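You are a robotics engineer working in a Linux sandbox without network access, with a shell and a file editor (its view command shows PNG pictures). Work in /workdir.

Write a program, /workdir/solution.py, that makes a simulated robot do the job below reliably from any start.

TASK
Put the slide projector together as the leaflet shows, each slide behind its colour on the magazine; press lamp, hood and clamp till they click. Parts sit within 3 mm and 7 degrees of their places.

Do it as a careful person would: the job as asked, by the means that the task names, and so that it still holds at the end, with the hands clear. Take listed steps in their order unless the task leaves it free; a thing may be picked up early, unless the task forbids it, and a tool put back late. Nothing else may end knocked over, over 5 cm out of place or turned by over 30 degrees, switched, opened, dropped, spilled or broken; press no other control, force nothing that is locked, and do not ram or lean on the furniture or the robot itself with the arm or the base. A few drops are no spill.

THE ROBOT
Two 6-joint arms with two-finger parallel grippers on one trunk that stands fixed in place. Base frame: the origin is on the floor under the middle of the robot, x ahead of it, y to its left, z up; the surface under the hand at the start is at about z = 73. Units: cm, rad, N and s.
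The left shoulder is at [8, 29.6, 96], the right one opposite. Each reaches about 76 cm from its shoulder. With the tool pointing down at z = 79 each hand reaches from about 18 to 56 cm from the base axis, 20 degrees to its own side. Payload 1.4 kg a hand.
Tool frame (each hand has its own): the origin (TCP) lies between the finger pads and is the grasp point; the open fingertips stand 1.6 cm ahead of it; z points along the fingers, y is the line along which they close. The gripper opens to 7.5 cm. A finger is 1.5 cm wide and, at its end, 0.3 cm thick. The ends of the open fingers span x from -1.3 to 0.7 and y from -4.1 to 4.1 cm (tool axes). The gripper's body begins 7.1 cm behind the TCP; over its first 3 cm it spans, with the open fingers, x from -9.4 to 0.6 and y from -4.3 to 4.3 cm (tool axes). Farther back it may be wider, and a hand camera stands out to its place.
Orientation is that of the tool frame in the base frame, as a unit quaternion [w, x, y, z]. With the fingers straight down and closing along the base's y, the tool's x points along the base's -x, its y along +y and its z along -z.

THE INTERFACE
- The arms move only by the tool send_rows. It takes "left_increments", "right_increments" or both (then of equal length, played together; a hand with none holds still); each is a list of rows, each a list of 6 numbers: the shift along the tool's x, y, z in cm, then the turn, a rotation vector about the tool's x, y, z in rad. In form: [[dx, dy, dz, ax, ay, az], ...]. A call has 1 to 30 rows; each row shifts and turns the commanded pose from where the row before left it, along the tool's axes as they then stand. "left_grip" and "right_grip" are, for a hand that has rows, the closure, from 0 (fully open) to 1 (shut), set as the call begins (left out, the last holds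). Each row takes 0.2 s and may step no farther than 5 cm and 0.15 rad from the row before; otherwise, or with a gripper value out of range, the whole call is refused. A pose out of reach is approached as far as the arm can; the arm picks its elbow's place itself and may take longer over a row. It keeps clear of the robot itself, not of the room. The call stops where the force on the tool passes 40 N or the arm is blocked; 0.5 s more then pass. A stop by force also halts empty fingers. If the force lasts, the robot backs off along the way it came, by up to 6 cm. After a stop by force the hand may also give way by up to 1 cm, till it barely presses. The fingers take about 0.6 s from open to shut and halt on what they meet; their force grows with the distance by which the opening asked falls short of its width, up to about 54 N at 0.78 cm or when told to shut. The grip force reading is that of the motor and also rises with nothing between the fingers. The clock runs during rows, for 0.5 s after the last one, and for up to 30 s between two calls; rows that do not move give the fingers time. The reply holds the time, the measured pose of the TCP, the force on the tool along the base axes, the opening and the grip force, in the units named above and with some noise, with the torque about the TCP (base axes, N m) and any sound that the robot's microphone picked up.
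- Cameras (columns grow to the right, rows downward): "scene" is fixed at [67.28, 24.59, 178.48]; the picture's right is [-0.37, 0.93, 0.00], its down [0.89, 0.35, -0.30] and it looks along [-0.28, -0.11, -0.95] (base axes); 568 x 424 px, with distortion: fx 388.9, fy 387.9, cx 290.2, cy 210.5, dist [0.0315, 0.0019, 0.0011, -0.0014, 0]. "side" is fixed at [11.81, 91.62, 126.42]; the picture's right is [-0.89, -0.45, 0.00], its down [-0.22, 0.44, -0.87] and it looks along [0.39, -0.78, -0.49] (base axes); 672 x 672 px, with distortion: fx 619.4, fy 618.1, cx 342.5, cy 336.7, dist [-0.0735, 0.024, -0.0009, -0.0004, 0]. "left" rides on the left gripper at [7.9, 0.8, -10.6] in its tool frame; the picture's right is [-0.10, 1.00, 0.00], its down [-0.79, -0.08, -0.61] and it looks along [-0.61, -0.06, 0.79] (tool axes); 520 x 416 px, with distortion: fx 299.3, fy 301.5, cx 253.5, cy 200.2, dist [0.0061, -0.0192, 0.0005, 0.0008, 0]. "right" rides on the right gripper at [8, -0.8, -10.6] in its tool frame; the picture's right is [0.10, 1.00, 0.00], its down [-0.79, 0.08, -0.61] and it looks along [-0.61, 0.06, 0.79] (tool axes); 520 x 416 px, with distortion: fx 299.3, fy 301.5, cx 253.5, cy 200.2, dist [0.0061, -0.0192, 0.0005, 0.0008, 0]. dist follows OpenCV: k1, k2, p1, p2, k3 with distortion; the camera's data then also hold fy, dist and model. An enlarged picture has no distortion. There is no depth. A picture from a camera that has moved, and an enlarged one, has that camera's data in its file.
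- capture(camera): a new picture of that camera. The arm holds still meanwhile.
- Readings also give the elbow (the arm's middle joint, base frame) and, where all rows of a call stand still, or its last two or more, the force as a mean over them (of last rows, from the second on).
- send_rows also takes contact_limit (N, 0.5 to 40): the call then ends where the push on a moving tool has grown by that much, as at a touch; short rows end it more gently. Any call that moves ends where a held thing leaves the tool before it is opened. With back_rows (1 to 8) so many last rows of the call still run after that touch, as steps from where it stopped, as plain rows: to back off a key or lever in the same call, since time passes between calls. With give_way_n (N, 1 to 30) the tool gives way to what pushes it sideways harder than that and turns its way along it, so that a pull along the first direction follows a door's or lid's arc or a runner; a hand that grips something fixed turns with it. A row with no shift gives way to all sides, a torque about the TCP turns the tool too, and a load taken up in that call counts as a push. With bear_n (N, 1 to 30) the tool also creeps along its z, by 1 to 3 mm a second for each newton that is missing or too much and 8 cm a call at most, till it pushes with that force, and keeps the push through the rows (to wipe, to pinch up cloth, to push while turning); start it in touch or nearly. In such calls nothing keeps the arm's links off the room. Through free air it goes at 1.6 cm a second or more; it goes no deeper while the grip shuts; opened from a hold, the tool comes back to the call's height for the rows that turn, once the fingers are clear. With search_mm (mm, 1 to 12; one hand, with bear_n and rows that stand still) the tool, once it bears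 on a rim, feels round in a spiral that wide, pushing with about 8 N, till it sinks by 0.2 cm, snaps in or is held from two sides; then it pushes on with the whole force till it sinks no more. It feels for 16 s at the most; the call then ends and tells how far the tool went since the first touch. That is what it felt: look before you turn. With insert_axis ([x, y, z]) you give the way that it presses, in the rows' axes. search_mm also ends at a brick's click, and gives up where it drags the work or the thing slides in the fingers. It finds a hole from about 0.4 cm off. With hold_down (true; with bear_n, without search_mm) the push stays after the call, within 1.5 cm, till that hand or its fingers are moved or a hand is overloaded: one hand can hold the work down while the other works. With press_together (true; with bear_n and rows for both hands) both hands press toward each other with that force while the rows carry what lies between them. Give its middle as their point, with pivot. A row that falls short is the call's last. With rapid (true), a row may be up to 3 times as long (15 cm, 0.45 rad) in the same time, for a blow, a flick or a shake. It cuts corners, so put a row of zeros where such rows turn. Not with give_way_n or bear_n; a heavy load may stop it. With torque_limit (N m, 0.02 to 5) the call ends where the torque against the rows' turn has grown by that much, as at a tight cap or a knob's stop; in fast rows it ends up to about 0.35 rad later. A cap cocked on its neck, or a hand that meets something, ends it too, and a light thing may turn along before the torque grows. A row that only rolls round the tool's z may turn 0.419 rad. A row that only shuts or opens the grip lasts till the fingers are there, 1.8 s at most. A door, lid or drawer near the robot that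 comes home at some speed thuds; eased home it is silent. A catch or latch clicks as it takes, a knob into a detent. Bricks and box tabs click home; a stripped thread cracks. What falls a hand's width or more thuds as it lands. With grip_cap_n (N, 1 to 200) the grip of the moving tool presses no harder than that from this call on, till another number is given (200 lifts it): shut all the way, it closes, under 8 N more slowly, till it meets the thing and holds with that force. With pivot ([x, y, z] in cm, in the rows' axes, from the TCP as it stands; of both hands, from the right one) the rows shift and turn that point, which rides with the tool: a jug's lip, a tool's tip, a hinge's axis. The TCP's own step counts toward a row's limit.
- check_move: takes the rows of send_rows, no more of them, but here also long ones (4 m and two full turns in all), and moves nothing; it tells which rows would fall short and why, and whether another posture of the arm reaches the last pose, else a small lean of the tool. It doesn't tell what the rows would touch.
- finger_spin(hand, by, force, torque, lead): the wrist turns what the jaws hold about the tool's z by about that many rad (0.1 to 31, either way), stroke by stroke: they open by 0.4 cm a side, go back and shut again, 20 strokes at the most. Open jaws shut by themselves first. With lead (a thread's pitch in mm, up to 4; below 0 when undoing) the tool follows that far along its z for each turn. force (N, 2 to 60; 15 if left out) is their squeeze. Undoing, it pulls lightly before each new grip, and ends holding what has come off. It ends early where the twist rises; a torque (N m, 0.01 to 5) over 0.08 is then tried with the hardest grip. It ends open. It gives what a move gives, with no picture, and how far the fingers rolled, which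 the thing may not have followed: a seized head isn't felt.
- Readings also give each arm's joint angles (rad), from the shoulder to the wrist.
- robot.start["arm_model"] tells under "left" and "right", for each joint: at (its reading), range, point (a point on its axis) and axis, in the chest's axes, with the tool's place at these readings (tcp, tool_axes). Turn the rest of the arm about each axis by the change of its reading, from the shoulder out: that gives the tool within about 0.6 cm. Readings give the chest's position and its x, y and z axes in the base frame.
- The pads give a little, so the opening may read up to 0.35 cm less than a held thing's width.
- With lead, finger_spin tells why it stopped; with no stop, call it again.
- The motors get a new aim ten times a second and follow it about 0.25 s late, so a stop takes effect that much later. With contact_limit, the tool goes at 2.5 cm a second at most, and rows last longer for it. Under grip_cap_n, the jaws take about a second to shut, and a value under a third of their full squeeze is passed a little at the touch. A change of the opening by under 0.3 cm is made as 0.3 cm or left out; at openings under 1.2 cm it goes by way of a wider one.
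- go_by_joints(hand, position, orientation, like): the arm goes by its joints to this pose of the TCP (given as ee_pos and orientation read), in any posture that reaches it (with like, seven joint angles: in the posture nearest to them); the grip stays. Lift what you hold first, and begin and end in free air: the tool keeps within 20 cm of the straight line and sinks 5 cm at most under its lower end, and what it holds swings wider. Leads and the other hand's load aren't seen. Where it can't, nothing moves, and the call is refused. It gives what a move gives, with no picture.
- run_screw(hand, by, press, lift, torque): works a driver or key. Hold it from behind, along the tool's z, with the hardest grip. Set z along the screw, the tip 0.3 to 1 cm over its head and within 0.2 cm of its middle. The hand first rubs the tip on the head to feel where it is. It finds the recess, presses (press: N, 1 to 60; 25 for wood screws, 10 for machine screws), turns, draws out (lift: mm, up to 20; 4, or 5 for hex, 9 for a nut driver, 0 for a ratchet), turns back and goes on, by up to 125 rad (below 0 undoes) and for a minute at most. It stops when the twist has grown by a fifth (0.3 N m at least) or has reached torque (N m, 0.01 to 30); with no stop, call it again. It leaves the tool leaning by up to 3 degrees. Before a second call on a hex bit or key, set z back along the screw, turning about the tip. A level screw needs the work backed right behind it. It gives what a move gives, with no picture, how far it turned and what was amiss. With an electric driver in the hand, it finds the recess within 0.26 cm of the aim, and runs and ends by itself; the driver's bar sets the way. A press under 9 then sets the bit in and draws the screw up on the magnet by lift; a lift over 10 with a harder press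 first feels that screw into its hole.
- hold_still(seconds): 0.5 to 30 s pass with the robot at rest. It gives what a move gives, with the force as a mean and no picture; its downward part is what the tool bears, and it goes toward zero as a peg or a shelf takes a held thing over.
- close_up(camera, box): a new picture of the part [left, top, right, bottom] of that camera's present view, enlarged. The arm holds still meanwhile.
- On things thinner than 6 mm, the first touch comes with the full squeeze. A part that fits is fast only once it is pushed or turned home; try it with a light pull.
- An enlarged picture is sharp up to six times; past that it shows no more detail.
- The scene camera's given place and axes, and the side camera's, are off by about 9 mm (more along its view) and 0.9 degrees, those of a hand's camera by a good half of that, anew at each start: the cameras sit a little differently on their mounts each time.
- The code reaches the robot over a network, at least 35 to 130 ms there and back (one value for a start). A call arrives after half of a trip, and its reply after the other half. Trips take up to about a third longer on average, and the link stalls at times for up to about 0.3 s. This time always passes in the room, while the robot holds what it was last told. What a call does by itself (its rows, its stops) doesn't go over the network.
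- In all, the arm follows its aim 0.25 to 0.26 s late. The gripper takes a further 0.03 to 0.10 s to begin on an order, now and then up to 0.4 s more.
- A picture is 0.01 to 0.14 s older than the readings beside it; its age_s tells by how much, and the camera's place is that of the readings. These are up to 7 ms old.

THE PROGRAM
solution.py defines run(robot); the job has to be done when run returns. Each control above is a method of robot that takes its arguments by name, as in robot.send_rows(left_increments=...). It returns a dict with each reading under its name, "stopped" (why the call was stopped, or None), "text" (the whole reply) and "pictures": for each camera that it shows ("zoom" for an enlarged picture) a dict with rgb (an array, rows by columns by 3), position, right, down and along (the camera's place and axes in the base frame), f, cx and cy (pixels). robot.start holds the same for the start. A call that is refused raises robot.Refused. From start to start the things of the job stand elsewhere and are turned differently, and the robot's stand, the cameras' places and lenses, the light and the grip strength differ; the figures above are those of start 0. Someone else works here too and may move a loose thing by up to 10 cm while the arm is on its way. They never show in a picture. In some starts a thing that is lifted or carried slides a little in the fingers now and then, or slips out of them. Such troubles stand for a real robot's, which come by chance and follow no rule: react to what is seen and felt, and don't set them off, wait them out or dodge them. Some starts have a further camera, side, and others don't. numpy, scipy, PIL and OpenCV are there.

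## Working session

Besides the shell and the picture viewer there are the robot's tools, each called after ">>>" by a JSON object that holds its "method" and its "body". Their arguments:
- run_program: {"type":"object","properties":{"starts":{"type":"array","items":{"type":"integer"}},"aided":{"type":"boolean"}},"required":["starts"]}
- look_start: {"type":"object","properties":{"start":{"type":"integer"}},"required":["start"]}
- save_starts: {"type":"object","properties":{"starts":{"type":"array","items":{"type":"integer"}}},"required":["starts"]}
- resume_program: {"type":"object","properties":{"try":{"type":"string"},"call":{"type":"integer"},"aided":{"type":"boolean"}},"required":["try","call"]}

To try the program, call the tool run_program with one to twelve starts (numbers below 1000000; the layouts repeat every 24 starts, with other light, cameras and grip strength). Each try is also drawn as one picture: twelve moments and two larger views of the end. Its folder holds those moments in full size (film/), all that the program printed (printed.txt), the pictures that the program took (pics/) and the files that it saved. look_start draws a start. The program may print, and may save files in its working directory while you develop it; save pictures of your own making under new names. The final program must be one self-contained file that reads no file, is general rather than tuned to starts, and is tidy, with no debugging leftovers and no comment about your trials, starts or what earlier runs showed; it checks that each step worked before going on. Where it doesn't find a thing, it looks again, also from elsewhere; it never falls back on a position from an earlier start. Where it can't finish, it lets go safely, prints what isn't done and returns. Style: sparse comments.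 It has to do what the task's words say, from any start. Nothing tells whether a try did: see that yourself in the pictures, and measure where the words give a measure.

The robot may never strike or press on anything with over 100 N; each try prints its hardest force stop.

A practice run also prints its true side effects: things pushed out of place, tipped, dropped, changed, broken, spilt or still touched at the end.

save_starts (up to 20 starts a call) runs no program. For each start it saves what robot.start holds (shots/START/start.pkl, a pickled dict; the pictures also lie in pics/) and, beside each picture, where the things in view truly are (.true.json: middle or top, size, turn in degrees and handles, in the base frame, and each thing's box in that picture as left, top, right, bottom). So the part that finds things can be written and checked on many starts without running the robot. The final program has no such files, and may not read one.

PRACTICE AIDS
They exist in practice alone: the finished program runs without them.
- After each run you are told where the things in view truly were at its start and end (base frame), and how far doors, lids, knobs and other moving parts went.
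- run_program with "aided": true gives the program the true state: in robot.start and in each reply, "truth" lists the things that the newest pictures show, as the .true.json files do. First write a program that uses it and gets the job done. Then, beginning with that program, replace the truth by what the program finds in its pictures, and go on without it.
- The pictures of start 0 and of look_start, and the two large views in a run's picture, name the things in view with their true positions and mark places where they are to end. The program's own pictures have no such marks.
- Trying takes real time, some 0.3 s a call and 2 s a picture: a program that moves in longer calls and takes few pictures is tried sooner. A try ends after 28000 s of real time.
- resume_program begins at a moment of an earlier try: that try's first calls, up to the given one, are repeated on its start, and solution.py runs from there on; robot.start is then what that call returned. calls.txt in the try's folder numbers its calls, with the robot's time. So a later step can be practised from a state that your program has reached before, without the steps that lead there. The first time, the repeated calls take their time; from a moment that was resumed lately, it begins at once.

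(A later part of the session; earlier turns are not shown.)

```bash
cd /workdir && cat src/world.py
```

```text
class Filter:
    """One Kalman filter for the errors of the arms and cameras and for the poses of all that stands free."""

    def __init__(self):
        self.cov, self.blocks = np.zeros((0, 0)), {}

    def reset(self, owner, cov):
        if owner not in self.blocks:
            self.blocks[owner] = slice(len(self.cov), len(self.cov) + len(cov))
            self.cov = np.pad(self.cov, (0, len(cov)))
        k = self.blocks[owner]
        self.cov[k], self.cov[:, k] = 0, 0
        self.cov[k, k] = cov

    def loosen(self, owner, cov, keep=1.0):
        k = self.blocks[owner]
        self.cov[k] *= np.reshape(keep, (-1, 1))
        self.cov[:, k] *= keep
        self.cov[k, k] += cov

    def rows(self, terms):
        H = np.zeros((6, len(self.cov)))
        for owner, J in terms:
            H[:, self.blocks[owner]] += J
        return H

    def doubt(self, terms):
        H = self.rows(terms)
        return H @ self.cov @ H.T

    def tie(self, owner, terms, cov):
        """Lets an owner's error be the given sum of other errors, plus some of its own."""
        self.reset(owner, cov)
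        H, k = self.rows(terms), self.blocks[owner]
        across = H @ self.cov
        self.cov[k] += across
        self.cov[:, k] += across.T
        self.cov[k, k] += across @ H.T

    def update(self, terms, info, vector, noise):
        H = self.rows(terms)
        gain = self.cov @ H.T @ np.linalg.inv(np.eye(6) + info @ (H @ self.cov @ H.T + noise))
        self.cov -= gain @ info @ H @ self.cov
        self.cov = (self.cov + self.cov.T) / 2
        step = gain @ vector
        for owner, k in self.blocks.items():
            owner.nudge(step[k])


def both(T):
    return np.kron(np.eye(2), T[:3, :3])


class Place:
    """An estimated pose, free or riding on a parent."""

    def __init__(self, local, parent=None):
        self.local, self.parent, self.surprises = local, parent, 0.0

    @property
    def pose(self):
        return self.parent.pose @ self.local if self.parent else self.local

    def nudge(self, delta):
        self.local = moved(self.local, delta)

    def terms(self, point):
        """How each estimated error moves a point that rides on this place."""
        own = carry(self.pose[:3, 3], point)
        return [(self, own @ both(self.parent.pose)), *self.parent.terms(point)] if self.parent else [(self, own)]


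class Thing(Place):
    def __init__(self, name, pose):
        super().__init__(pose)
        self.name, self.kind = name, name.rstrip(' 12')
        self.model, self.seen = MODELS[self.kind], 0

    @property
    def centre(self):
        return apply(self.pose, self.model.centre)


def pose_of(picture):
    return frame(Rot.from_matrix(np.stack([picture[k] for k in ('right', 'down', 'along')], 1)).as_matrix(), picture['position'])


class Arm:
    """Where a hand truly is, from its readings and the estimated errors of its joints and its mounting."""

    DOUBT = np.concatenate([np.full(6, 0.04), np.full(3, 0.5), np.full(3, 0.014), np.full(6, 0.005), np.full(6, 0.003)]) ** 2
    MASSES = np.array([0, 0.7, 0.7, 0.4, 0.4, 0.7]) * 0.098

    def __init__(self, side, start):
        self.side, self.kin = side, Kinematics(start['arm_model'][side], np.array(start['chest position']))
        self.error = np.zeros(len(self.DOUBT))
        self.set(self.take(start))
        picture = start['pictures'][side]
        self.lens = {k: picture[k] for k in ('f', 'cx', 'cy')} | {'size': np.array(picture['rgb'].shape[1::-1])}
        self.mount = inv(self.read) @ pose_of(picture)
        self.camera = Place(self.mount, self)
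        self.aim, self.rests, self.width = self.read, 3, 0.0

    def take(self, reply):
        w, x, y, z = reply[self.side + '_orientation']
        self.opening, self.squeeze = reply[self.side + '_opening'], reply[self.side + '_grasp_force']
        self.force = np.array(reply[self.side + '_wrist_force'])
        return frame(Rot.from_quat([x, y, z, w]).as_matrix(), reply[self.side + '_ee_pos'])

    def set(self, read):
        self.read, self.q = read, self.kin.solve(read)[0]
        self.nudge(0)

    def axes(self, q):
        """The joints' axes, points on them, and the torque of the arm's weight on each."""
        links = [np.eye(4), *self.kin.chain(q)]
        axes = np.array([T[:3, :3] @ a for T, a in zip(links, self.kin.axis)])
        points = np.array([apply(T, p) for T, p in zip(links, self.kin.point)])
        weights = np.array([apply(T, p) for T, p in zip(links[1:], self.kin.point[[1, 2, 3, 4, 5, 5]])])
        torque = [np.cross(weights[j:] - points[j], -EZ).T @ self.MASSES[j:] @ axes[j] for j in range(6)]
        return axes, points, np.array(torque)

    def skeleton(self, q):
        joints, T = self.axes(q)[1], self.kin.forward(q)
        hand = apply(T, [(0, 0, 0), (0, 0, 4), (7, 0, -11), (-6, 0, -8), (-4.4, 0, -15)])
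        return np.vstack([np.linspace(joints[2], joints[3], 4), joints[4], hand])

    def hides(self, eye, thing):
        return thing.parent is self or np.linalg.norm(np.cross(self.skeleton(self.q) - eye, unit(thing.centre - eye)), axis=1).min() < 7

    def offsets(self, q):
        return self.error[:6] + self.error[12:18] * self.axes(q)[2] + self.error[18:]

    def nudge(self, delta):
        self.error = self.error + delta
        self.stand = moved(shift(self.kin.base), self.error[6:12]) @ shift(-self.kin.base)
        self.pose = self.stand @ self.kin.forward(self.q + self.offsets(self.q)) @ inv(self.kin.forward(self.q)) @ self.read

    def terms(self, point):
        axes, points, torque = self.axes(self.q + self.error[:6])
        J = np.vstack([np.cross(axes, point - points).T, axes.T])
        return [(self, np.hstack([J, carry(self.kin.base, point), J * torque, J]))]

    def solve(self, T):
        """Joint readings for true poses, the reach left over and the distance from the joint stops."""
        q, spare, _ = self.kin.solve(inv(self.stand) @ T)
        q = q - self.error[:6]
        return q, spare, np.minimum(q - self.kin.range[:, 0], self.kin.range[:, 1] - q).min(-1)

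    def true(self, q):
        return self.stand @ self.kin.forward(q + self.error[:6])

    def reading(self, T):
        q = self.solve(T)[0]
        return self.kin.forward(q + self.error[:6] - self.offsets(q))


FLAT = spread([0, 0, 0.03], [0.1, 0.1, 0])
BLUR = spread(0.02, 0.1)


def in_range(P):
    return 15 < P[0] < 105 and abs(P[1]) < 80


class World:
    """What is known about the arms, the cameras and the things on the table."""

    def __init__(self, start):
        self.filter, self.things, self.last_seen = Filter(), {}, {}
        self.arms = [Arm(side, start) for side in ('left', 'right')]
        for arm in self.arms:
            self.unlearn(arm)
        self.overhead = Place(pose_of(start['pictures']['scene']))
        A = both(self.overhead.pose)
        self.filter.reset(self.overhead, A @ spread([0.4, 0.4, 1.3], 0.6) @ A.T)
        self.outline, self.looks, self.missed, self.refuted = np.zeros((0, 3)), 0, [], []

    def __getitem__(self, name):
        return self.things[name]

    def unlearn(self, arm):
        arm.nudge(-arm.error)
        arm.camera.local, arm.camera.surprises = arm.mount, 0.0
        self.filter.reset(arm, np.diag(arm.DOUBT))
        self.filter.reset(arm.camera, spread(0.45, 0.4))

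    def scene(self, without=(), hands=False):
        out = [(t.model, t.pose) for t in self.things.values() if t not in without] + [(BEAM, np.eye(4))]
        return out + [(finger_model(round(arm.opening, 2)), arm.pose) for arm in self.arms if hands]

    def riders(self, place):
        return [r for t in self.things.values() if t.parent is place for r in (t, *self.riders(t))]

    def follow(self, arm, read):
        """Takes a new reading; the play in the joints is drawn anew as they turn."""
        before = arm.q
        arm.set(read)
        keep = np.ones(len(arm.DOUBT))
        keep[18:] = np.exp(-(np.abs(arm.q - before) + 0.3 * np.abs(arm.q - before).max()) / 0.3)
        self.filter.loosen(arm, np.diag(arm.DOUBT * (1 - keep ** 2)), keep)
        arm.nudge(arm.error * (keep - 1))

    def level(self, P):
        """The height of what lies under points: the table, a tray or the projector's deck."""
        height = np.zeros(np.shape(P)[:-1])
        for name, half, top in (('optics tray', (10.7, 15), BOARD), ('slide tray', (10.7, 15), BOARD), ('projector', (13.5, 8.8), DECK)):
            if name in self.things:
                height = np.maximum(height, top * (np.abs(apply(inv(self[name].pose), P)[..., :2]) < half).all(-1))
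        return TOP + height

    def seen_from(self, camera, place):
        point = place.pose[:3, 3]
        return place.terms(point) + [(owner, -J) for owner, J in camera.terms(point)]

    def absorb(self, view, camera, place, result, noise=BLUR):
        """Takes a fit into the filter; it must have been made with the camera's present pose."""
        seen, cov = inv(camera.pose) @ result.pose, self.filter.cov
        for _ in range(1 + 2 * (np.abs(difference(result.pose, place.pose)).max() > 0.5)):
            self.filter.cov = cov.copy()
            vector = result.info @ difference(camera.pose @ seen, place.pose) + result.pull
            self.filter.update(self.seen_from(camera, place), result.info, vector, noise)
        view.pose = camera.pose

    def measure(self, view, camera, thing, extra=0, start=None):
        """Fits a thing near where it is believed to be."""
        cov, riders = 2.5 * self.filter.doubt(self.seen_from(camera, thing)) + spread(0.08, 0.4) + extra, self.riders(thing)
        return fit(view, thing.model, thing.pose, cov, self.scene([thing, *riders], True), [(t.model, inv(thing.pose) @ t.pose) for t in riders], start)

    def upset(self, thing):
        """How a thing may have moved unseen: slid in the fingers, been pushed along the table, or knocked."""
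        if isinstance(thing.parent, Arm):
            point, cov = np.array([0, 0, 0.7]), spread([0.5, 0.03, 0.5], [1.5, 10, 1.5])
        else:
            point = apply(thing.local, thing.model.centre)
            cov = spread([3.5, 3.5, 0.01], [0.05, 0.05, 10]) if thing.model.radius > 10 else spread([0.8, 0.8, 0.4], 12)
        lever = carry(point, thing.local[:3, 3])
        return lever @ cov @ lever.T

    def confirm(self, view, camera, thing, suspect=False):
        """Measures a thing, also farther off where it fits badly or is suspect, and learns from a good fit."""
        result = self.measure(view, camera, thing)
        if result.count > 40 and not result.good:
            result = max(result, self.measure(view, camera, thing, start=result.pose), key=lambda f: f.merit)
        among_likes, wide = thing.kind in PLATES and isinstance(thing.parent, Thing), self.upset(thing)
        if thing.model.radius > 10 and result.count > 300:
            camera.surprises = 0.8 * camera.surprises + (not result.good or result.cost > 10)
        jumped = result.good and result.cost > 10 and thing.parent is None
        if (suspect and not among_likes) or (result.count > 150 and not result.good and thing.parent is None):
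            A = both(thing.parent.pose) if thing.parent else np.eye(6) * (1 if suspect or thing.model.radius < 10 else 0.25)
            other = self.measure(view, camera, thing, A @ wide @ A.T)
            least = result.support + (0.1 if result.good else 0.05 if result.fair else -0.02)
            if isinstance(thing.parent, Thing):
                least = max(result.support + 0.12, 0.55) if other.count > 100 else 1
            if other.good and other.support > least:
                result, jumped = other, True
        if jumped:
            self.filter.loosen(thing, wide)
        if result.good or (result.fair and suspect):
            ray = 0.015 * (thing.centre - view.eye) / thing.model.radius
            self.absorb(view, camera, thing, result, BLUR + np.pad(np.outer(ray, ray), (0, 3)) + spread(0, 1.5 / thing.model.radius))
            thing.seen = self.looks
        elif result.count > 150 and result.support < 0.22 and thing.model.radius > 5:
            self.missed.append(thing)
        return result

    def observe(self, view, camera, focus=None):
        """Learns from all that a view shows, the large things first; returns the fit of the thing in focus."""
        self.looks, self.missed = self.looks + 1, []
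        loose = [t for t in self.things.values() if t is not focus and t.name != 'leaflet' and (t.parent is None or t.model.radius > 5)]
        near = [t for t in loose if view.depth(t.centre) > 3 and view.holds(view.project(t.centre), -t.model.radius * view.f / view.depth(t.centre))]
        counts = {t: len(Edges(view, t.model, t.pose, self.scene([t], True), 8).index) for t in near}
        for thing in sorted(near, key=lambda t: -counts[t] * t.model.radius ** 0.5):
            if counts[thing] >= 20:
                self.confirm(view, camera, thing)
        return self.confirm(view, camera, focus, True) if focus else None

    def put(self, name, pose, cov, parent=None):
        thing = self.things.setdefault(name, Thing(name, pose))
        thing.parent, thing.local = parent, inv(parent.pose) @ pose if parent else pose
        A = both(inv(parent.pose)) if parent else np.eye(6)
        self.filter.reset(thing, A @ cov @ A.T)
        return thing

    def forget(self, thing):
        self.last_seen[thing.name] = self.things.pop(thing.name).centre

    def hand_over(self, thing, parent, cov):
        """Lets a thing ride on another parent, or on none, from where it now is."""
        pose = thing.pose
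        terms = thing.terms(pose[:3, 3]) + [(o, -J) for o, J in (parent.terms(pose[:3, 3]) if parent else [])]
        A = both(inv(parent.pose)) if parent else np.eye(6)
        own = sum(J for o, J in terms if o is thing)
        cov = cov + self.filter.doubt([(thing, own)])
        self.filter.tie(thing, [(o, A @ J) for o, J in terms if o is not thing], A @ cov @ A.T)
        thing.parent, thing.local = parent, inv(parent.pose) @ pose if parent else pose

    def adopt(self, view, camera, name, result):
        """Starts a thing anew from a fit; large things lie flat on the table."""
        T, model = result.pose, MODELS[name.rstrip(' 12')]
        if model.radius > 10:
            flat = frame(rot(EZ, np.arctan2(T[1, 0], T[0, 0])), T[:3, 3] + (T[:3, 3] - view.eye) * (TOP - T[2, 3]) / (T[2, 3] - view.eye[2]))
            thing = self.put(name, flat, FLAT + spread([5, 5, 0], [0, 0, 10]))
        else:
            lever = carry(apply(T, model.centre), T[:3, 3])
            thing = self.put(name, T, lever @ spread([3, 3, 0.35], [5, 5, 15]) @ lever.T)
        self.absorb(view, camera, thing, result, BLUR if model.radius > 10 and name != 'leaflet' else 9 * BLUR + spread(0.3, 1) * (name == 'leaflet'))
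        return thing

    def oddness(self, name, T):
        """How much speaks against a pose: another thing is there, it was not there before, or it is on the dark projector."""
        model = MODELS[name.rstrip(' 12')]
        centre, core = apply(T, model.centre), apply(T, 0.3 * model.centre + 0.7 * model.skin(0.8))
        others = [t for t in self.things.values() if t.name != name and model.radius < 10]
        shared = max([(t.model.distance(apply(inv(t.pose), core + 0.6 * EZ * (t.model.radius > 10))) < 0.12).mean() for t in others], default=0)
        refuted = sum(n == name and np.linalg.norm(P - centre) < 1.5 for n, P in self.refuted)
        return (shared > 0.35) + 0.15 * (refuted + (name != 'projector' and self.on_deck(centre)))

    def on_deck(self, P):
        return self.level(P) > TOP + BOARD

    def discover(self, survey, camera, name, least=0.3):
        """Looks for a thing all over a view, and starts it anew where it is found."""
        kind, thing = name.rstrip(' 12'), self.things.get(name)
        scene = self.scene([thing, *self.riders(thing)] if thing else [], True)
        if MODELS[kind].radius > 10:
            found = survey.find(kind, scene, allowed=in_range, count=2)
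        else:
            over_deck = lambda P: self.on_deck(P + (survey.view.eye - P) * (DECK + 1) / (survey.view.eye[2] - TOP))
            found = survey.find(kind, scene, self.level, lambda P: in_range(P) and not over_deck(P), 4)
            found += survey.find(kind, scene, lambda P: TOP + DECK, over_deck, 2)
        merit, result = max(((f.merit - self.oddness(name, f.pose), f) for f in found), key=lambda pair: pair[0])
        if merit > least:
            thing = self.adopt(survey.view, camera, name, result)
            survey.take(thing.model, thing.pose)
        return merit > least

    def find_trays(self, survey):
        """Finds the two trays and what stands in their holders."""
        view = survey.view
        first = survey.find('board', self.scene(), allowed=in_range)[0].pose
        second = survey.find('board', self.scene(), allowed=lambda P: in_range(P) and np.linalg.norm(P - first[:3, 3]) > 25)[0].pose
        ways = [[T, T @ turn(EZ, np.pi)] for T in (first, second)]
        holder = lambda T, x: T @ shift(x, HOLDER_Y, BOARD + 2.5)
        colours = lambda T: np.array([[survey.agreement(MODELS[c], holder(T, x)) for c in LABELS] for x, _ in SLIDE_HOLDERS])
        k, slides = max(((k, T) for k in (0, 1) for T in ways[k]), key=lambda way: colours(way[1]).max(1).sum())
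        optics = max(ways[1 - k], key=lambda T: sum(survey.check(name, holder(T, x), spread(0.2, 2), self.scene()).merit
                                                    for name, x in (('mirror', -7.5), ('filter', 7.5))))
        for name, T in (('slide tray', inv(view.pose) @ slides), ('optics tray', inv(view.pose) @ optics)):
            result = survey.check(name, view.pose @ T, spread([0.3, 0.3, 0.7], 1), self.scene())
            if result.merit > 0.3:
                self.adopt(view, self.overhead, name, result)
        held, around = [], self.scene()
        if 'optics tray' in self.things:
            held += [(name, holder(self['optics tray'].pose, x), 'optics tray', 0.15) for name, x in (('mirror', -7.5), ('filter', 7.5))]
        if 'slide tray' in self.things:
            T = self['slide tray'].pose
            held += [(LABELS[c], holder(T, SLIDE_HOLDERS[h][0]), 'slide tray', 0.15) for h, c in zip(*linear_sum_assignment(-colours(T)))]
            held.append(('lens', T @ shift(LENS_REST[0] + LENS_OFFSET, LENS_REST[1], 3.31), 'slide tray', 0.5))
        for name, T, tray, least in held:
            if survey.check(name, T, spread(0.08, 1), around + [(MODELS[n], P) for n, P, _, _ in held if n != name]).merit > least:
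                survey.take(self.put(name, T, spread([0.06, 0.06, 0.03], [1.5, 1.5, 1]), self[tray]).model, T)

    def take_stock(self, survey, fitted=()):
        """Checks what is known against a view from overhead, and looks for all that is missing or has moved."""
        view, merits = survey.view, {}
        self.looks += 1
        for thing in sorted(self.things.values(), key=lambda t: -t.model.radius):
            if thing.model.radius > 10:
                merits[thing.name] = float(thing.name == 'leaflet' or self.confirm(view, self.overhead, thing, True).good)
            elif thing.name not in fitted and not any(arm.hides(view.eye, thing) for arm in self.arms):
                merits[thing.name] = survey.check(thing.kind, thing.pose, spread(0.15, 2), self.scene([thing], True)).merit + 0.2 * bool(thing.parent)
            if 'tray' not in thing.name and merits.get(thing.name, 1) > 0.35:
                survey.take(thing.model, thing.pose, 0 if thing.name == 'projector' else -1)
        if not merits.get('projector'):
            self.discover(survey, self.overhead, 'projector')
        if not any('tray' in name for name in self.things):
            self.find_trays(survey)
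        for name in ('leaflet', 'hood', 'magazine', 'lens', 'clamp', 'lamp', 'condenser 1', 'condenser 2', 'mirror', 'filter', *LABELS):
            if name not in self.things or merits.get(name, 1) <= 0.35:
                self.discover(survey, self.overhead, name, 0.45 if name in self.things else 0.3)
        if not len(self.outline):
            self.outline = view.on_level(survey.outline, TOP)
```

```bash
cd /workdir && cat src/find.py; cat src/models.py
```

```text
def shades(rgb):
    """Lightness and two hue coordinates of colours."""
    x = np.log(np.asarray(rgb, np.float32) + 10)
    return np.stack([x.mean(-1), x[..., 0] - x[..., 1], x[..., 2] - x[..., 1]], -1)


SHADES = shades(list(COLOURS.values()))
VIVID = ('brass', 'scarlet', 'filter', 'red', 'orange', 'yellow', 'green', 'blue', 'purple')
PALE = ('china', 'cream', 'bulb', 'paper', 'white')
SHADOW_TINT, DARK_TINT = np.float32([(0.1, -0.15), (0.05, -0.04)])
HUE_WIDTHS = {'dark': 0.1, 'wood': 0.05, 'steel': 0.05, 'bulb': 0.05, 'white': 0.05, 'paper': 0.05}


def likeness(seen, name):
    """How well colours (as shades) agree with a paint, from 0 to 1, allowing for shadow."""
    shade = SHADES[PAINTS[name]]
    d, hue = seen - shade, shade[1:]
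    off = d[..., 1:] - (DARK_TINT if name == 'dark' else np.clip(-d[..., :1], 0, 0.6) * SHADOW_TINT * (name not in ('table', 'wood')))
    off += np.clip(-(off @ hue) / (hue @ hue), -0.1, 0.3 if name in VIVID else 0.2)[..., None] * hue
    width = 0.07 if name in VIVID else HUE_WIDTHS.get(name, 0.03)
    light = np.where(d[..., 0] > 0, d[..., 0] / (0.25 if name == 'dark' else 0.45), d[..., 0] / (0.45 if name in PALE else 0.7))
    return np.exp(-0.5 * ((off[..., 0] ** 2 + off[..., 1] ** 2) / width ** 2 + (light * light) ** 2))


def headings(ways, step=12):
    """Each way of resting (axis and angle of its tilt, and the turn that repeats it) at every heading."""
    return [rot(EZ, np.radians(a)) @ rot(axis, np.radians(tilt)) for axis, tilt, period in ways for a in np.arange(0, period, step)]


PLATE_RESTS = headings([(EY, 0, 180), (EY, 90, 90), (EY, 45, 360)])
RESTS = {
    'projector': headings([(EY, 0, 360)]), 'board': headings([(EY, 0, 180)]),
    'leaflet': [rot(EZ, a) for a in np.radians(np.arange(-24, 25, 6))],
    'hood': headings([(EY, 0, 360), (EX, 90, 360), (EX, -90, 360)]), 'magazine': headings([(EY, 0, 360), (EX, 90, 360), (EX, -90, 360)]),
    'lens': headings([(EY, 0, 360), (EY, 25, 360), (EY, -25, 360), (EY, 90, 1), (EY, -90, 1)]),
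    'clamp': headings([(EY, 90, 360), (EY, 0, 180), (EY, 180, 180), (EX, 90, 360)]), 'lamp': headings([(EY, 90, 360), (EY, 0, 1)]),
    'mirror': headings([(EY, 0, 360), (EY, 90, 90), (EY, -90, 90)]),
    'condenser': PLATE_RESTS, 'filter': PLATE_RESTS, **{c: headings([(EY, 0, 180), (EY, 90, 180), (EY, 45, 360)]) for c in LABELS}}


class Survey:
    """Finds things in a view by their colours, with the table's green as the measure of the light."""

    def __init__(self, view):
        self.view = view
        seen = shades(cv2.GaussianBlur(view.rgb.astype(np.float32), (0, 0), 0.7))
        few, table = seen[::5, ::5].reshape(-1, 3), SHADES[PAINTS['table']]
        green = few[(few[:, 1] < 0.5 * table[1]) & (few[:, 2] - few[:, 1] < 0.3)]
        self.seen = seen + table - (np.median(green, 0) if len(green) > 200 else table)
        self.green, self.wood, self.evidences = likeness(self.seen, 'table'), likeness(self.seen, 'wood'), {}
        self.taken = np.zeros(seen.shape[:2], np.uint8)
        bare = cv2.morphologyEx(np.uint8(self.green > 0.4), cv2.MORPH_OPEN, np.ones((5, 5)))
        count, labels, stats, _ = cv2.connectedComponentsWithStats(bare)
        large = 1 + np.flatnonzero(stats[1:, cv2.CC_STAT_AREA] > 0.02 * stats[1:, cv2.CC_STAT_AREA].max(initial=0))
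        self.outline = cv2.convexHull(cv2.findNonZero(np.uint8(np.isin(labels, large))))[:, 0] if count > 1 else np.zeros((1, 2), np.int32)
        self.table = cv2.fillConvexPoly(np.zeros_like(self.taken), self.outline, 1)

    def evidence(self, paint):
        """For each pixel, from -1 to 1: how much it speaks for this paint against the bare table or a tray."""
        if paint not in self.evidences:
            name = list(COLOURS)[paint]
            match, ground, other = likeness(self.seen, name), np.maximum(self.green, self.wood), 0.3
            if name in ('wood', 'beige', 'paper'):
                ground, other = np.maximum(self.green, self.wood - match), 0.3 * (name == 'beige')
            found = match * (1 - ground) - (1 - match) * (other + (1 - other) * ground) * (0.5 if name == 'steel' else 1)
            self.evidences[paint] = np.float16(found if name in VIVID else np.where(self.table, found, np.float32(0 if name == 'paper' else -0.4)))
        return self.evidences[paint]

    def take(self, model, T, but=-1):
        """Sets aside what a known thing covers, but for one of its solids."""
        uv, lo, hi = self.pixels(model, T, 2)
        _, which, solid, _, _ = self.view.cast(uv + 0.5, [(model, T)])
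        covered = np.uint8((which == 0) & (solid != but)).reshape((hi - lo) // 2 + 1).T
        part = self.taken[lo[1]:hi[1] + 1, lo[0]:hi[0] + 1]
        part |= cv2.dilate(np.kron(covered, np.ones((2, 2), np.uint8)), np.ones((3, 3)))[:len(part), :part.shape[1]]

    def pixels(self, model, T, step=0):
        """A grid of pixels over the box round a model, and that box's corners."""
        uv = self.view.project(apply(T, model.points))
        lo, hi = np.clip([uv.min(0) - step, uv.max(0) + step], 0, self.view.size - 1).astype(int)
        step = step or 1 + int(np.sqrt((hi - lo).prod()) / 70)
        return np.mgrid[lo[0]:hi[0] + 1:step, lo[1]:hi[1] + 1:step].reshape(2, -1).T, lo, hi

    def agreement(self, model, T, others=()):
        """Mean evidence over what the view shows of a model."""
        uv = self.pixels(model, T)[0]
        _, which, _, paint, _ = self.view.cast(uv, [(model, T), *others])
        own = (which == 0) & (paint > PAINTS['glass'])
        total = sum(self.evidence(k)[uv[own & (paint == k), 1], uv[own & (paint == k), 0]].sum(dtype=float) for k in np.unique(paint[own]))
        return total / max(own.sum(), 10)

    def sites(self, model, radius, count, allowed):
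        """Places where the model's paints gather, on a picture shrunk to some pixels per radius."""
        k = min(1.0, 10 / radius)
        shrink = lambda image: cv2.resize(np.float32(image), None, fx=k, fy=k, interpolation=cv2.INTER_AREA)
        free, heat = 1 - shrink(self.taken), 0
        for paint, share in model.shares.items():
            near = cv2.GaussianBlur(shrink(np.maximum(self.evidence(paint), 0)) * free, (0, 0), 0.45 * radius * k)
            heat = heat + np.sqrt(share * np.maximum(near, 0))
        rows, columns = np.nonzero((heat == cv2.dilate(heat, np.ones((7, 7)))) & (heat > 0.08))
        uv = (np.column_stack([columns, rows])[np.argsort(-heat[rows, columns])] + 0.5) / k
        return [p for p in uv if allowed(self.view.on_level(p, TOP))][:count]

    def placings(self, kind, level, allowed, count):
        """Rough poses from matching the painted outline of each way of resting around the likely sites."""
        view, model = self.view, MODELS[kind]
        radius = model.radius * view.f / np.linalg.norm(view.on_level(view.size / 2, TOP) - view.eye)
        k = min(1.0, 24 / radius)
        maps = {paint: cv2.resize(np.float32(np.where(self.taken, -0.1, self.evidence(paint))), None, fx=k, fy=k, interpolation=cv2.INTER_AREA)
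                for paint in model.shares}
        tries = []
        for n, site in enumerate(self.sites(model, radius, count, allowed)):
            base = level(view.on_level(site, TOP + 1))
            half = int(1.1 * k * model.radius * view.f / view.depth(view.on_level(site, base + model.radius / 2))) + 1
            reach, middle = int(0.8 * half), np.rint((site + 0.5) * k - 0.5)
            grid = (np.stack(np.meshgrid(*[np.arange(-half, half + 1)] * 2), -1) + middle + 0.5) / k - 0.5
            corner = np.float32(np.column_stack([np.eye(2), half + reach - middle]))
            crops = {paint: cv2.warpAffine(image, corner, (2 * (half + reach) + 1,) * 2, flags=cv2.INTER_NEAREST) for paint, image in maps.items()}
            for R in RESTS[kind]:
                height = base - ((model.points - model.centre) @ R[2]).min()
                place = lambda uv: frame(R, view.on_level(uv, height) - R @ model.centre)
                paints = view.cast(grid.reshape(-1, 2), [(model, place(grid[half, half]))])[3].reshape(grid.shape[:2])
                score = sum(cv2.matchTemplate(crops[paint], np.float32(paints == paint), cv2.TM_CCORR) for paint in crops)
                _, top, _, at = cv2.minMaxLoc(score)
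                tries.append((top, n, place(grid[half, half] + (np.array(at) - reach) / k)))
        chosen, marks = [], model.points[::3]
        for top, n, T in sorted(tries, key=lambda t: -t[0]):
            like = any(np.abs(apply(T, marks) - apply(other, marks)).max() < 0.45 * model.radius for _, other in chosen)
            if top > 0 and not like and sum(m == n for m, _ in chosen) < 3:
                chosen.append((n, T))
        return [T for _, T in chosen[:3 * count]]

    def check(self, kind, T, cov, scene):
        result = fit(self.view, MODELS[kind], T, cov, scene, spacing=2.5)
        result.colour = self.agreement(MODELS[kind], result.pose, scene)
        result.merit = (result.merit + 0.5 * result.colour) * result.count / (result.count + 20)
        return result

    def find(self, kind, scene, level=lambda P: TOP, allowed=lambda P: True, count=3):
        """Fits at the likely places of a thing, the best first."""
        model, found = MODELS[kind], [Fit(np.eye(4))]
        for T in self.placings(kind, level, allowed, count):
            lever, (height, tilt) = carry(apply(T, model.centre), T[:3, 3]), (0.3, 5) if model.radius < 10 else (1.0, 0.7)
            found.append(self.check(kind, T, lever @ spread([0.2 + 0.04 * model.radius] * 2 + [height], [tilt, tilt, 7]) @ lever.T, scene))
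        return sorted(found, key=lambda f: -f.merit)


COLOURS = {
    'unknown': (100, 100, 100), 'glass': (100, 100, 100), 'table': (62, 78, 66), 'wood': (134, 110, 75),
    'deck': (93, 97, 97), 'dark': (47, 47, 45), 'finger': (56, 55, 52), 'china': (178, 174, 157),
    'cream': (151, 146, 125), 'beige': (129, 116, 87), 'steel': (134, 133, 123), 'brass': (133, 105, 44),
    'bulb': (141, 138, 124), 'scarlet': (133, 63, 54), 'filter': (70, 109, 74), 'paper': (194, 188, 168),
    'red': (143, 64, 53), 'orange': (174, 105, 57), 'yellow': (175, 149, 61), 'green': (70, 105, 68),
    'blue': (59, 78, 115), 'purple': (89, 64, 105), 'white': (172, 168, 154)}
PAINTS = {name: k for k, name in enumerate(COLOURS)}
LABELS = ('red', 'orange', 'yellow', 'green', 'blue', 'purple', 'white')
PLATES = ('mirror', 'filter', 'condenser', *LABELS)
SIGNS = (-1, 1)
DECK, AXIS_Y, AXIS_Z, BOARD = 3.0, 4.0, 6.3, 0.8
SLOTS = {'mirror': (-11.0, 0.38), 'rear': (-5.0, 0.48), 'filter': (-2.8, 0.28), 'front': (-0.6, 0.48)}
SOCKET_X, HOOD_X, GATE_X, CRADLE_X, WELL = -8.1, -5.7, 2.6, 8.4, (1.0, -4.8)
OPTICS_HOLDERS = ((-7.5, 0.38), (-2.5, 0.48), (2.5, 0.48), (7.5, 0.28))
SLIDE_HOLDERS = tuple((3.0 * k, 0.23) for k in range(-3, 4))
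SLIDE_SLOTS = 1.5 * np.arange(-3, 4)
HOLDER_Y, RING, LENS_REST, LENS_OFFSET = -10.5, (5.0, -0.5), (-4.55, 9.52), 0.58


def slot(x, y, half, foot, top, paint, cut):
    out = []
    for s in SIGNS:
        inner = y + s * 2.58
        out.append(bevelled(x - half - 0.26, x + half + 0.26, inner, inner + s * 0.26, foot, top, 0.2, (0, 0, cut, 0), paint))
        out += [bevelled(x + t * half, x + t * (half + 0.26), y + s * 2.15, inner, foot, top, 0.2, (cut, 0, 0, 0), paint) for t in SIGNS]
    return out


def cradle(x, y, foot, bed, top, paint):
    out = [box(x + t * 1.28, x + t * 2.11, y - 1.96, y + 1.96, foot, bed, paint) for t in SIGNS]
    return out + [bevelled(x + t * 1.28, x + t * 2.11, y + s * 1.96, y + s * 2.71, foot, top, 0.22, (0.19, 0.19, 0.17, 0), paint)
                  for s in SIGNS for t in SIGNS]


def fence(x, y, a, b, top, paint):
    out = [bevelled(x + s * a, x + s * (a + 0.4), y - b - 0.4, y + b + 0.4, DECK, top, 0.24, (0.22, 0, 0, 0), paint) for s in SIGNS]
    return out + [bevelled(x - a, x + a, y + s * b, y + s * (b + 0.4), DECK, top, 0.24, (0, 0, 0.22, 0), paint) for s in SIGNS]


def disc(radius, level, paint, axis=2, centre=(0, 0), height=0.01):
    return lathe([(level, radius), (level + height, radius)], paint, axis, centre)


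def projector_model():
    y = AXIS_Y
    out = [rounded(-13.5, 13.5, -8.8, 8.8, 0, DECK, 1.2, 0.25, 'deck', steps=6)]
    for x, half in SLOTS.values():
        out += [box(x - half, x + half, y - 2.58, y + 2.58, DECK, 3.8, 'dark'), *slot(x, y, half, DECK, 5.8, 'dark', 0.11)]
    out += [disc(1.41, DECK, 'china', 2, (SOCKET_X, y), 1.4), disc(0.95, 4.4, 'glass', 2, (SOCKET_X, y))]
    for y0, y1, z0, z1 in ((-3.2, 3.2, DECK, 4.5), (-3.2, 3.2, 8.1, 9.6), (-3.2, -1.8, 4.5, 8.1), (1.8, 3.2, 4.5, 8.1)):
        out.append(rounded(GATE_X - 0.4, GATE_X + 0.4, y + y0, y + y1, z0, z1, 0.12, 0.12, 'dark'))
    out += cradle(CRADLE_X, y, DECK, 4.4, 6.5, 'deck')
    out += [box(CRADLE_X - 1.28, CRADLE_X + 1.28, y + s * 1.96, y + s * 2.71, DECK, 5.3, 'deck') for s in SIGNS]
    out += fence(HOOD_X, y, 6.67, 3.77, 3.6, 'deck') + fence(*WELL, 5.72, 2.9, 3.7, 'dark')
    return Model(out + [disc(0.22, DECK, 'steel', 2, (s * 12.4, v), 0.05) for s in SIGNS for v in (-7.7, -1.43)])


def magazine_model():
    a, b, inner_a, inner_b, floor = 5.66, 2.835, 5.34, 2.535, 0.375
    out = [box(-inner_a, inner_a, -inner_b, inner_b, 0, floor, 'beige')]
    for s in SIGNS:
        out.append(box(s * inner_a, s * a, -b, b, 0, 2.6, 'beige'))
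        out.append(bevelled(-inner_a, inner_a, s * inner_b, s * b, 0, 2.6, 0.15, (0, 0, 0.13, 0), 'beige'))
        for k in range(8):
            x0, x1 = max(1.5 * (k - 4) + 0.2, -inner_a), min(1.5 * (k - 3) - 0.2, inner_a)
            out.append(bevelled(x0, x1, s * 1.93, s * inner_b, floor, 2.57, 0.22, (0.22 * (k > 0), 0.22 * (k < 7), 0, 0), 'beige'))
    out.append(rounded(a - 0.2, a + 1.53, -0.98, 0.98, 1.36, 2.34, 0.15, 0.15, 'dark'))
    return Model(out + [box(x - 0.6, x + 0.6, -b - 0.01, -b, 0.89, 2.3, 'unknown') for x in SLIDE_SLOTS])


def lens_model():
    return Model([disc(2.145, -3.85, 'dark', 0, height=1.1), disc(1.91, -2.75, 'steel', 0, height=4.41),
                  disc(2.17, 1.7, 'dark', 0, height=2.15), disc(2.21, 2.46, 'scarlet', 0, height=0.31)])


def hood_model():
    vents = [box(x - 0.114, x + 0.114, s * 3.69, s * 3.7, 2.32, 5.33, 'dark') for s in SIGNS for x in -5.12 + 0.702 * np.arange(9)]
    return Model([box(-6.6, 6.6, -3.69, 3.69, 0, 6.8, 'cream'), rounded(-4.72, 2.86, -1.45, 1.45, 6.8, 8.56, 0.17, 0.17, 'dark', foot=False),
                  disc(1.89, 6.6, 'glass', 0, (0, 3.3)), *vents])


def lamp_model():
    return Model([lathe([(0, 0.63), (0.15, 0.8), (1.69, 0.8)], 'brass'),
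                  lathe([(1.69, 0.82), (2.08, 1.1), (5.02, 1.1)], 'bulb', edges='outline'),
                  lathe([(5.02, 1.09), (5.34, 1.09), (5.66, 0.92), (6.0, 0.66)], 'dark', edges='outline'), disc(1.092, 5.02, 'dark')])


def clamp_model():
    legs = [bevelled(-1.23, 1.23, s * 1.99, s * 2.69, 3.13, 0, 0.3, (0.18, 0.18, 0.2, 0), 'scarlet') for s in SIGNS]
    return Model([rounded(-1.23, 1.23, -2.69, 2.69, 3.13, 3.77, 0.04, 0.12, 'scarlet', foot=False), *legs])


def plate_model(half, paint, *windows):
    return Model([box(-half, half, -2.5, 2.5, -2.5, 2.5, paint), *windows])


def tray_model(holders):
    out = [prism(rectangle(-10.74, 10.74, -15, 15, 1.0, 6), 0, BOARD, 'wood')]
    for x, half in holders:
        out += slot(x, HOLDER_Y, half, BOARD, 2.15, 'wood', 0.01)
    if holders is OPTICS_HOLDERS:
        return Model(out + [disc(1.45, BOARD, 'wood', 2, RING, 1.3), disc(0.95, 2.1, 'glass', 2, RING)])
    return Model(out + (cradle(*LENS_REST, BOARD, 1.4, 3.3, 'wood') if holders else []))


FINGER = ((1.41, -0.51, -0.03, 0.26), (-1.09, -2.94, 0.1, 0.69), (-2.82, -4.33, 0.19, 1.36), (-4.32, -6.23, 0.27, 2.2), (-6.3, -9.4, 0.37, 2.4))


@lru_cache(64)
def finger_model(opening):
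    out = [box(-9.4, 0.75, -max(opening / 2 + 2.4, 4.3), max(opening / 2 + 2.4, 4.3), -10, -6.2, 'finger', 'none'),
           lathe([(-30, 4.2), (-10, 3.6)], 'finger', 2, (-4.4, 0), 'none'), box(-1, 10.2, -2, 2, -14, -11, 'finger', 'none')]
    for s in SIGNS:
        rings = [[(x, s * (opening / 2 + y), z) for x, y in ((0.69, inner), (back, inner), (back, outer), (0.69, outer))] for z, back, inner, outer in FINGER]
        out += [Solid(rings[k:k + 2], 'finger', 'outline' if k < 3 else 'none') for k in range(4)]
    return Model(out)


BULGE = lathe([(-0.75, 0.3), (-0.64, 1.2), (-0.4, 1.9), (0.4, 1.9), (0.64, 1.2), (0.75, 0.3)], 'glass', 0)
BEAM = Model([box(8, 18.4, -50, 50, 77, 88.5, 'unknown', 'none')])
MODELS = {
    'projector': projector_model(), 'magazine': magazine_model(), 'lens': lens_model(), 'hood': hood_model(),
    'lamp': lamp_model(), 'clamp': clamp_model(), 'condenser': plate_model(0.39, 'dark', BULGE),
    'mirror': plate_model(0.3, 'steel', disc(2.06, -0.31, 'dark', 0), disc(2.06, 0.3, 'glass', 0)),
    'filter': plate_model(0.2, 'filter', disc(2.06, -0.21, 'glass', 0, height=0.42)),
    'board': tray_model(()), 'optics tray': tray_model(OPTICS_HOLDERS), 'slide tray': tray_model(SLIDE_HOLDERS),
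    'leaflet': Model([prism(np.array([[0, 0], [15.3, 0], [15.2, 26.7]]), -21.1, 21.1, 'paper', 1)]),
    **{c: plate_model(0.15, c, box(-0.16, 0.16, -1.75, 1.75, -1.16, 1.16, 'glass')) for c in LABELS}}
```

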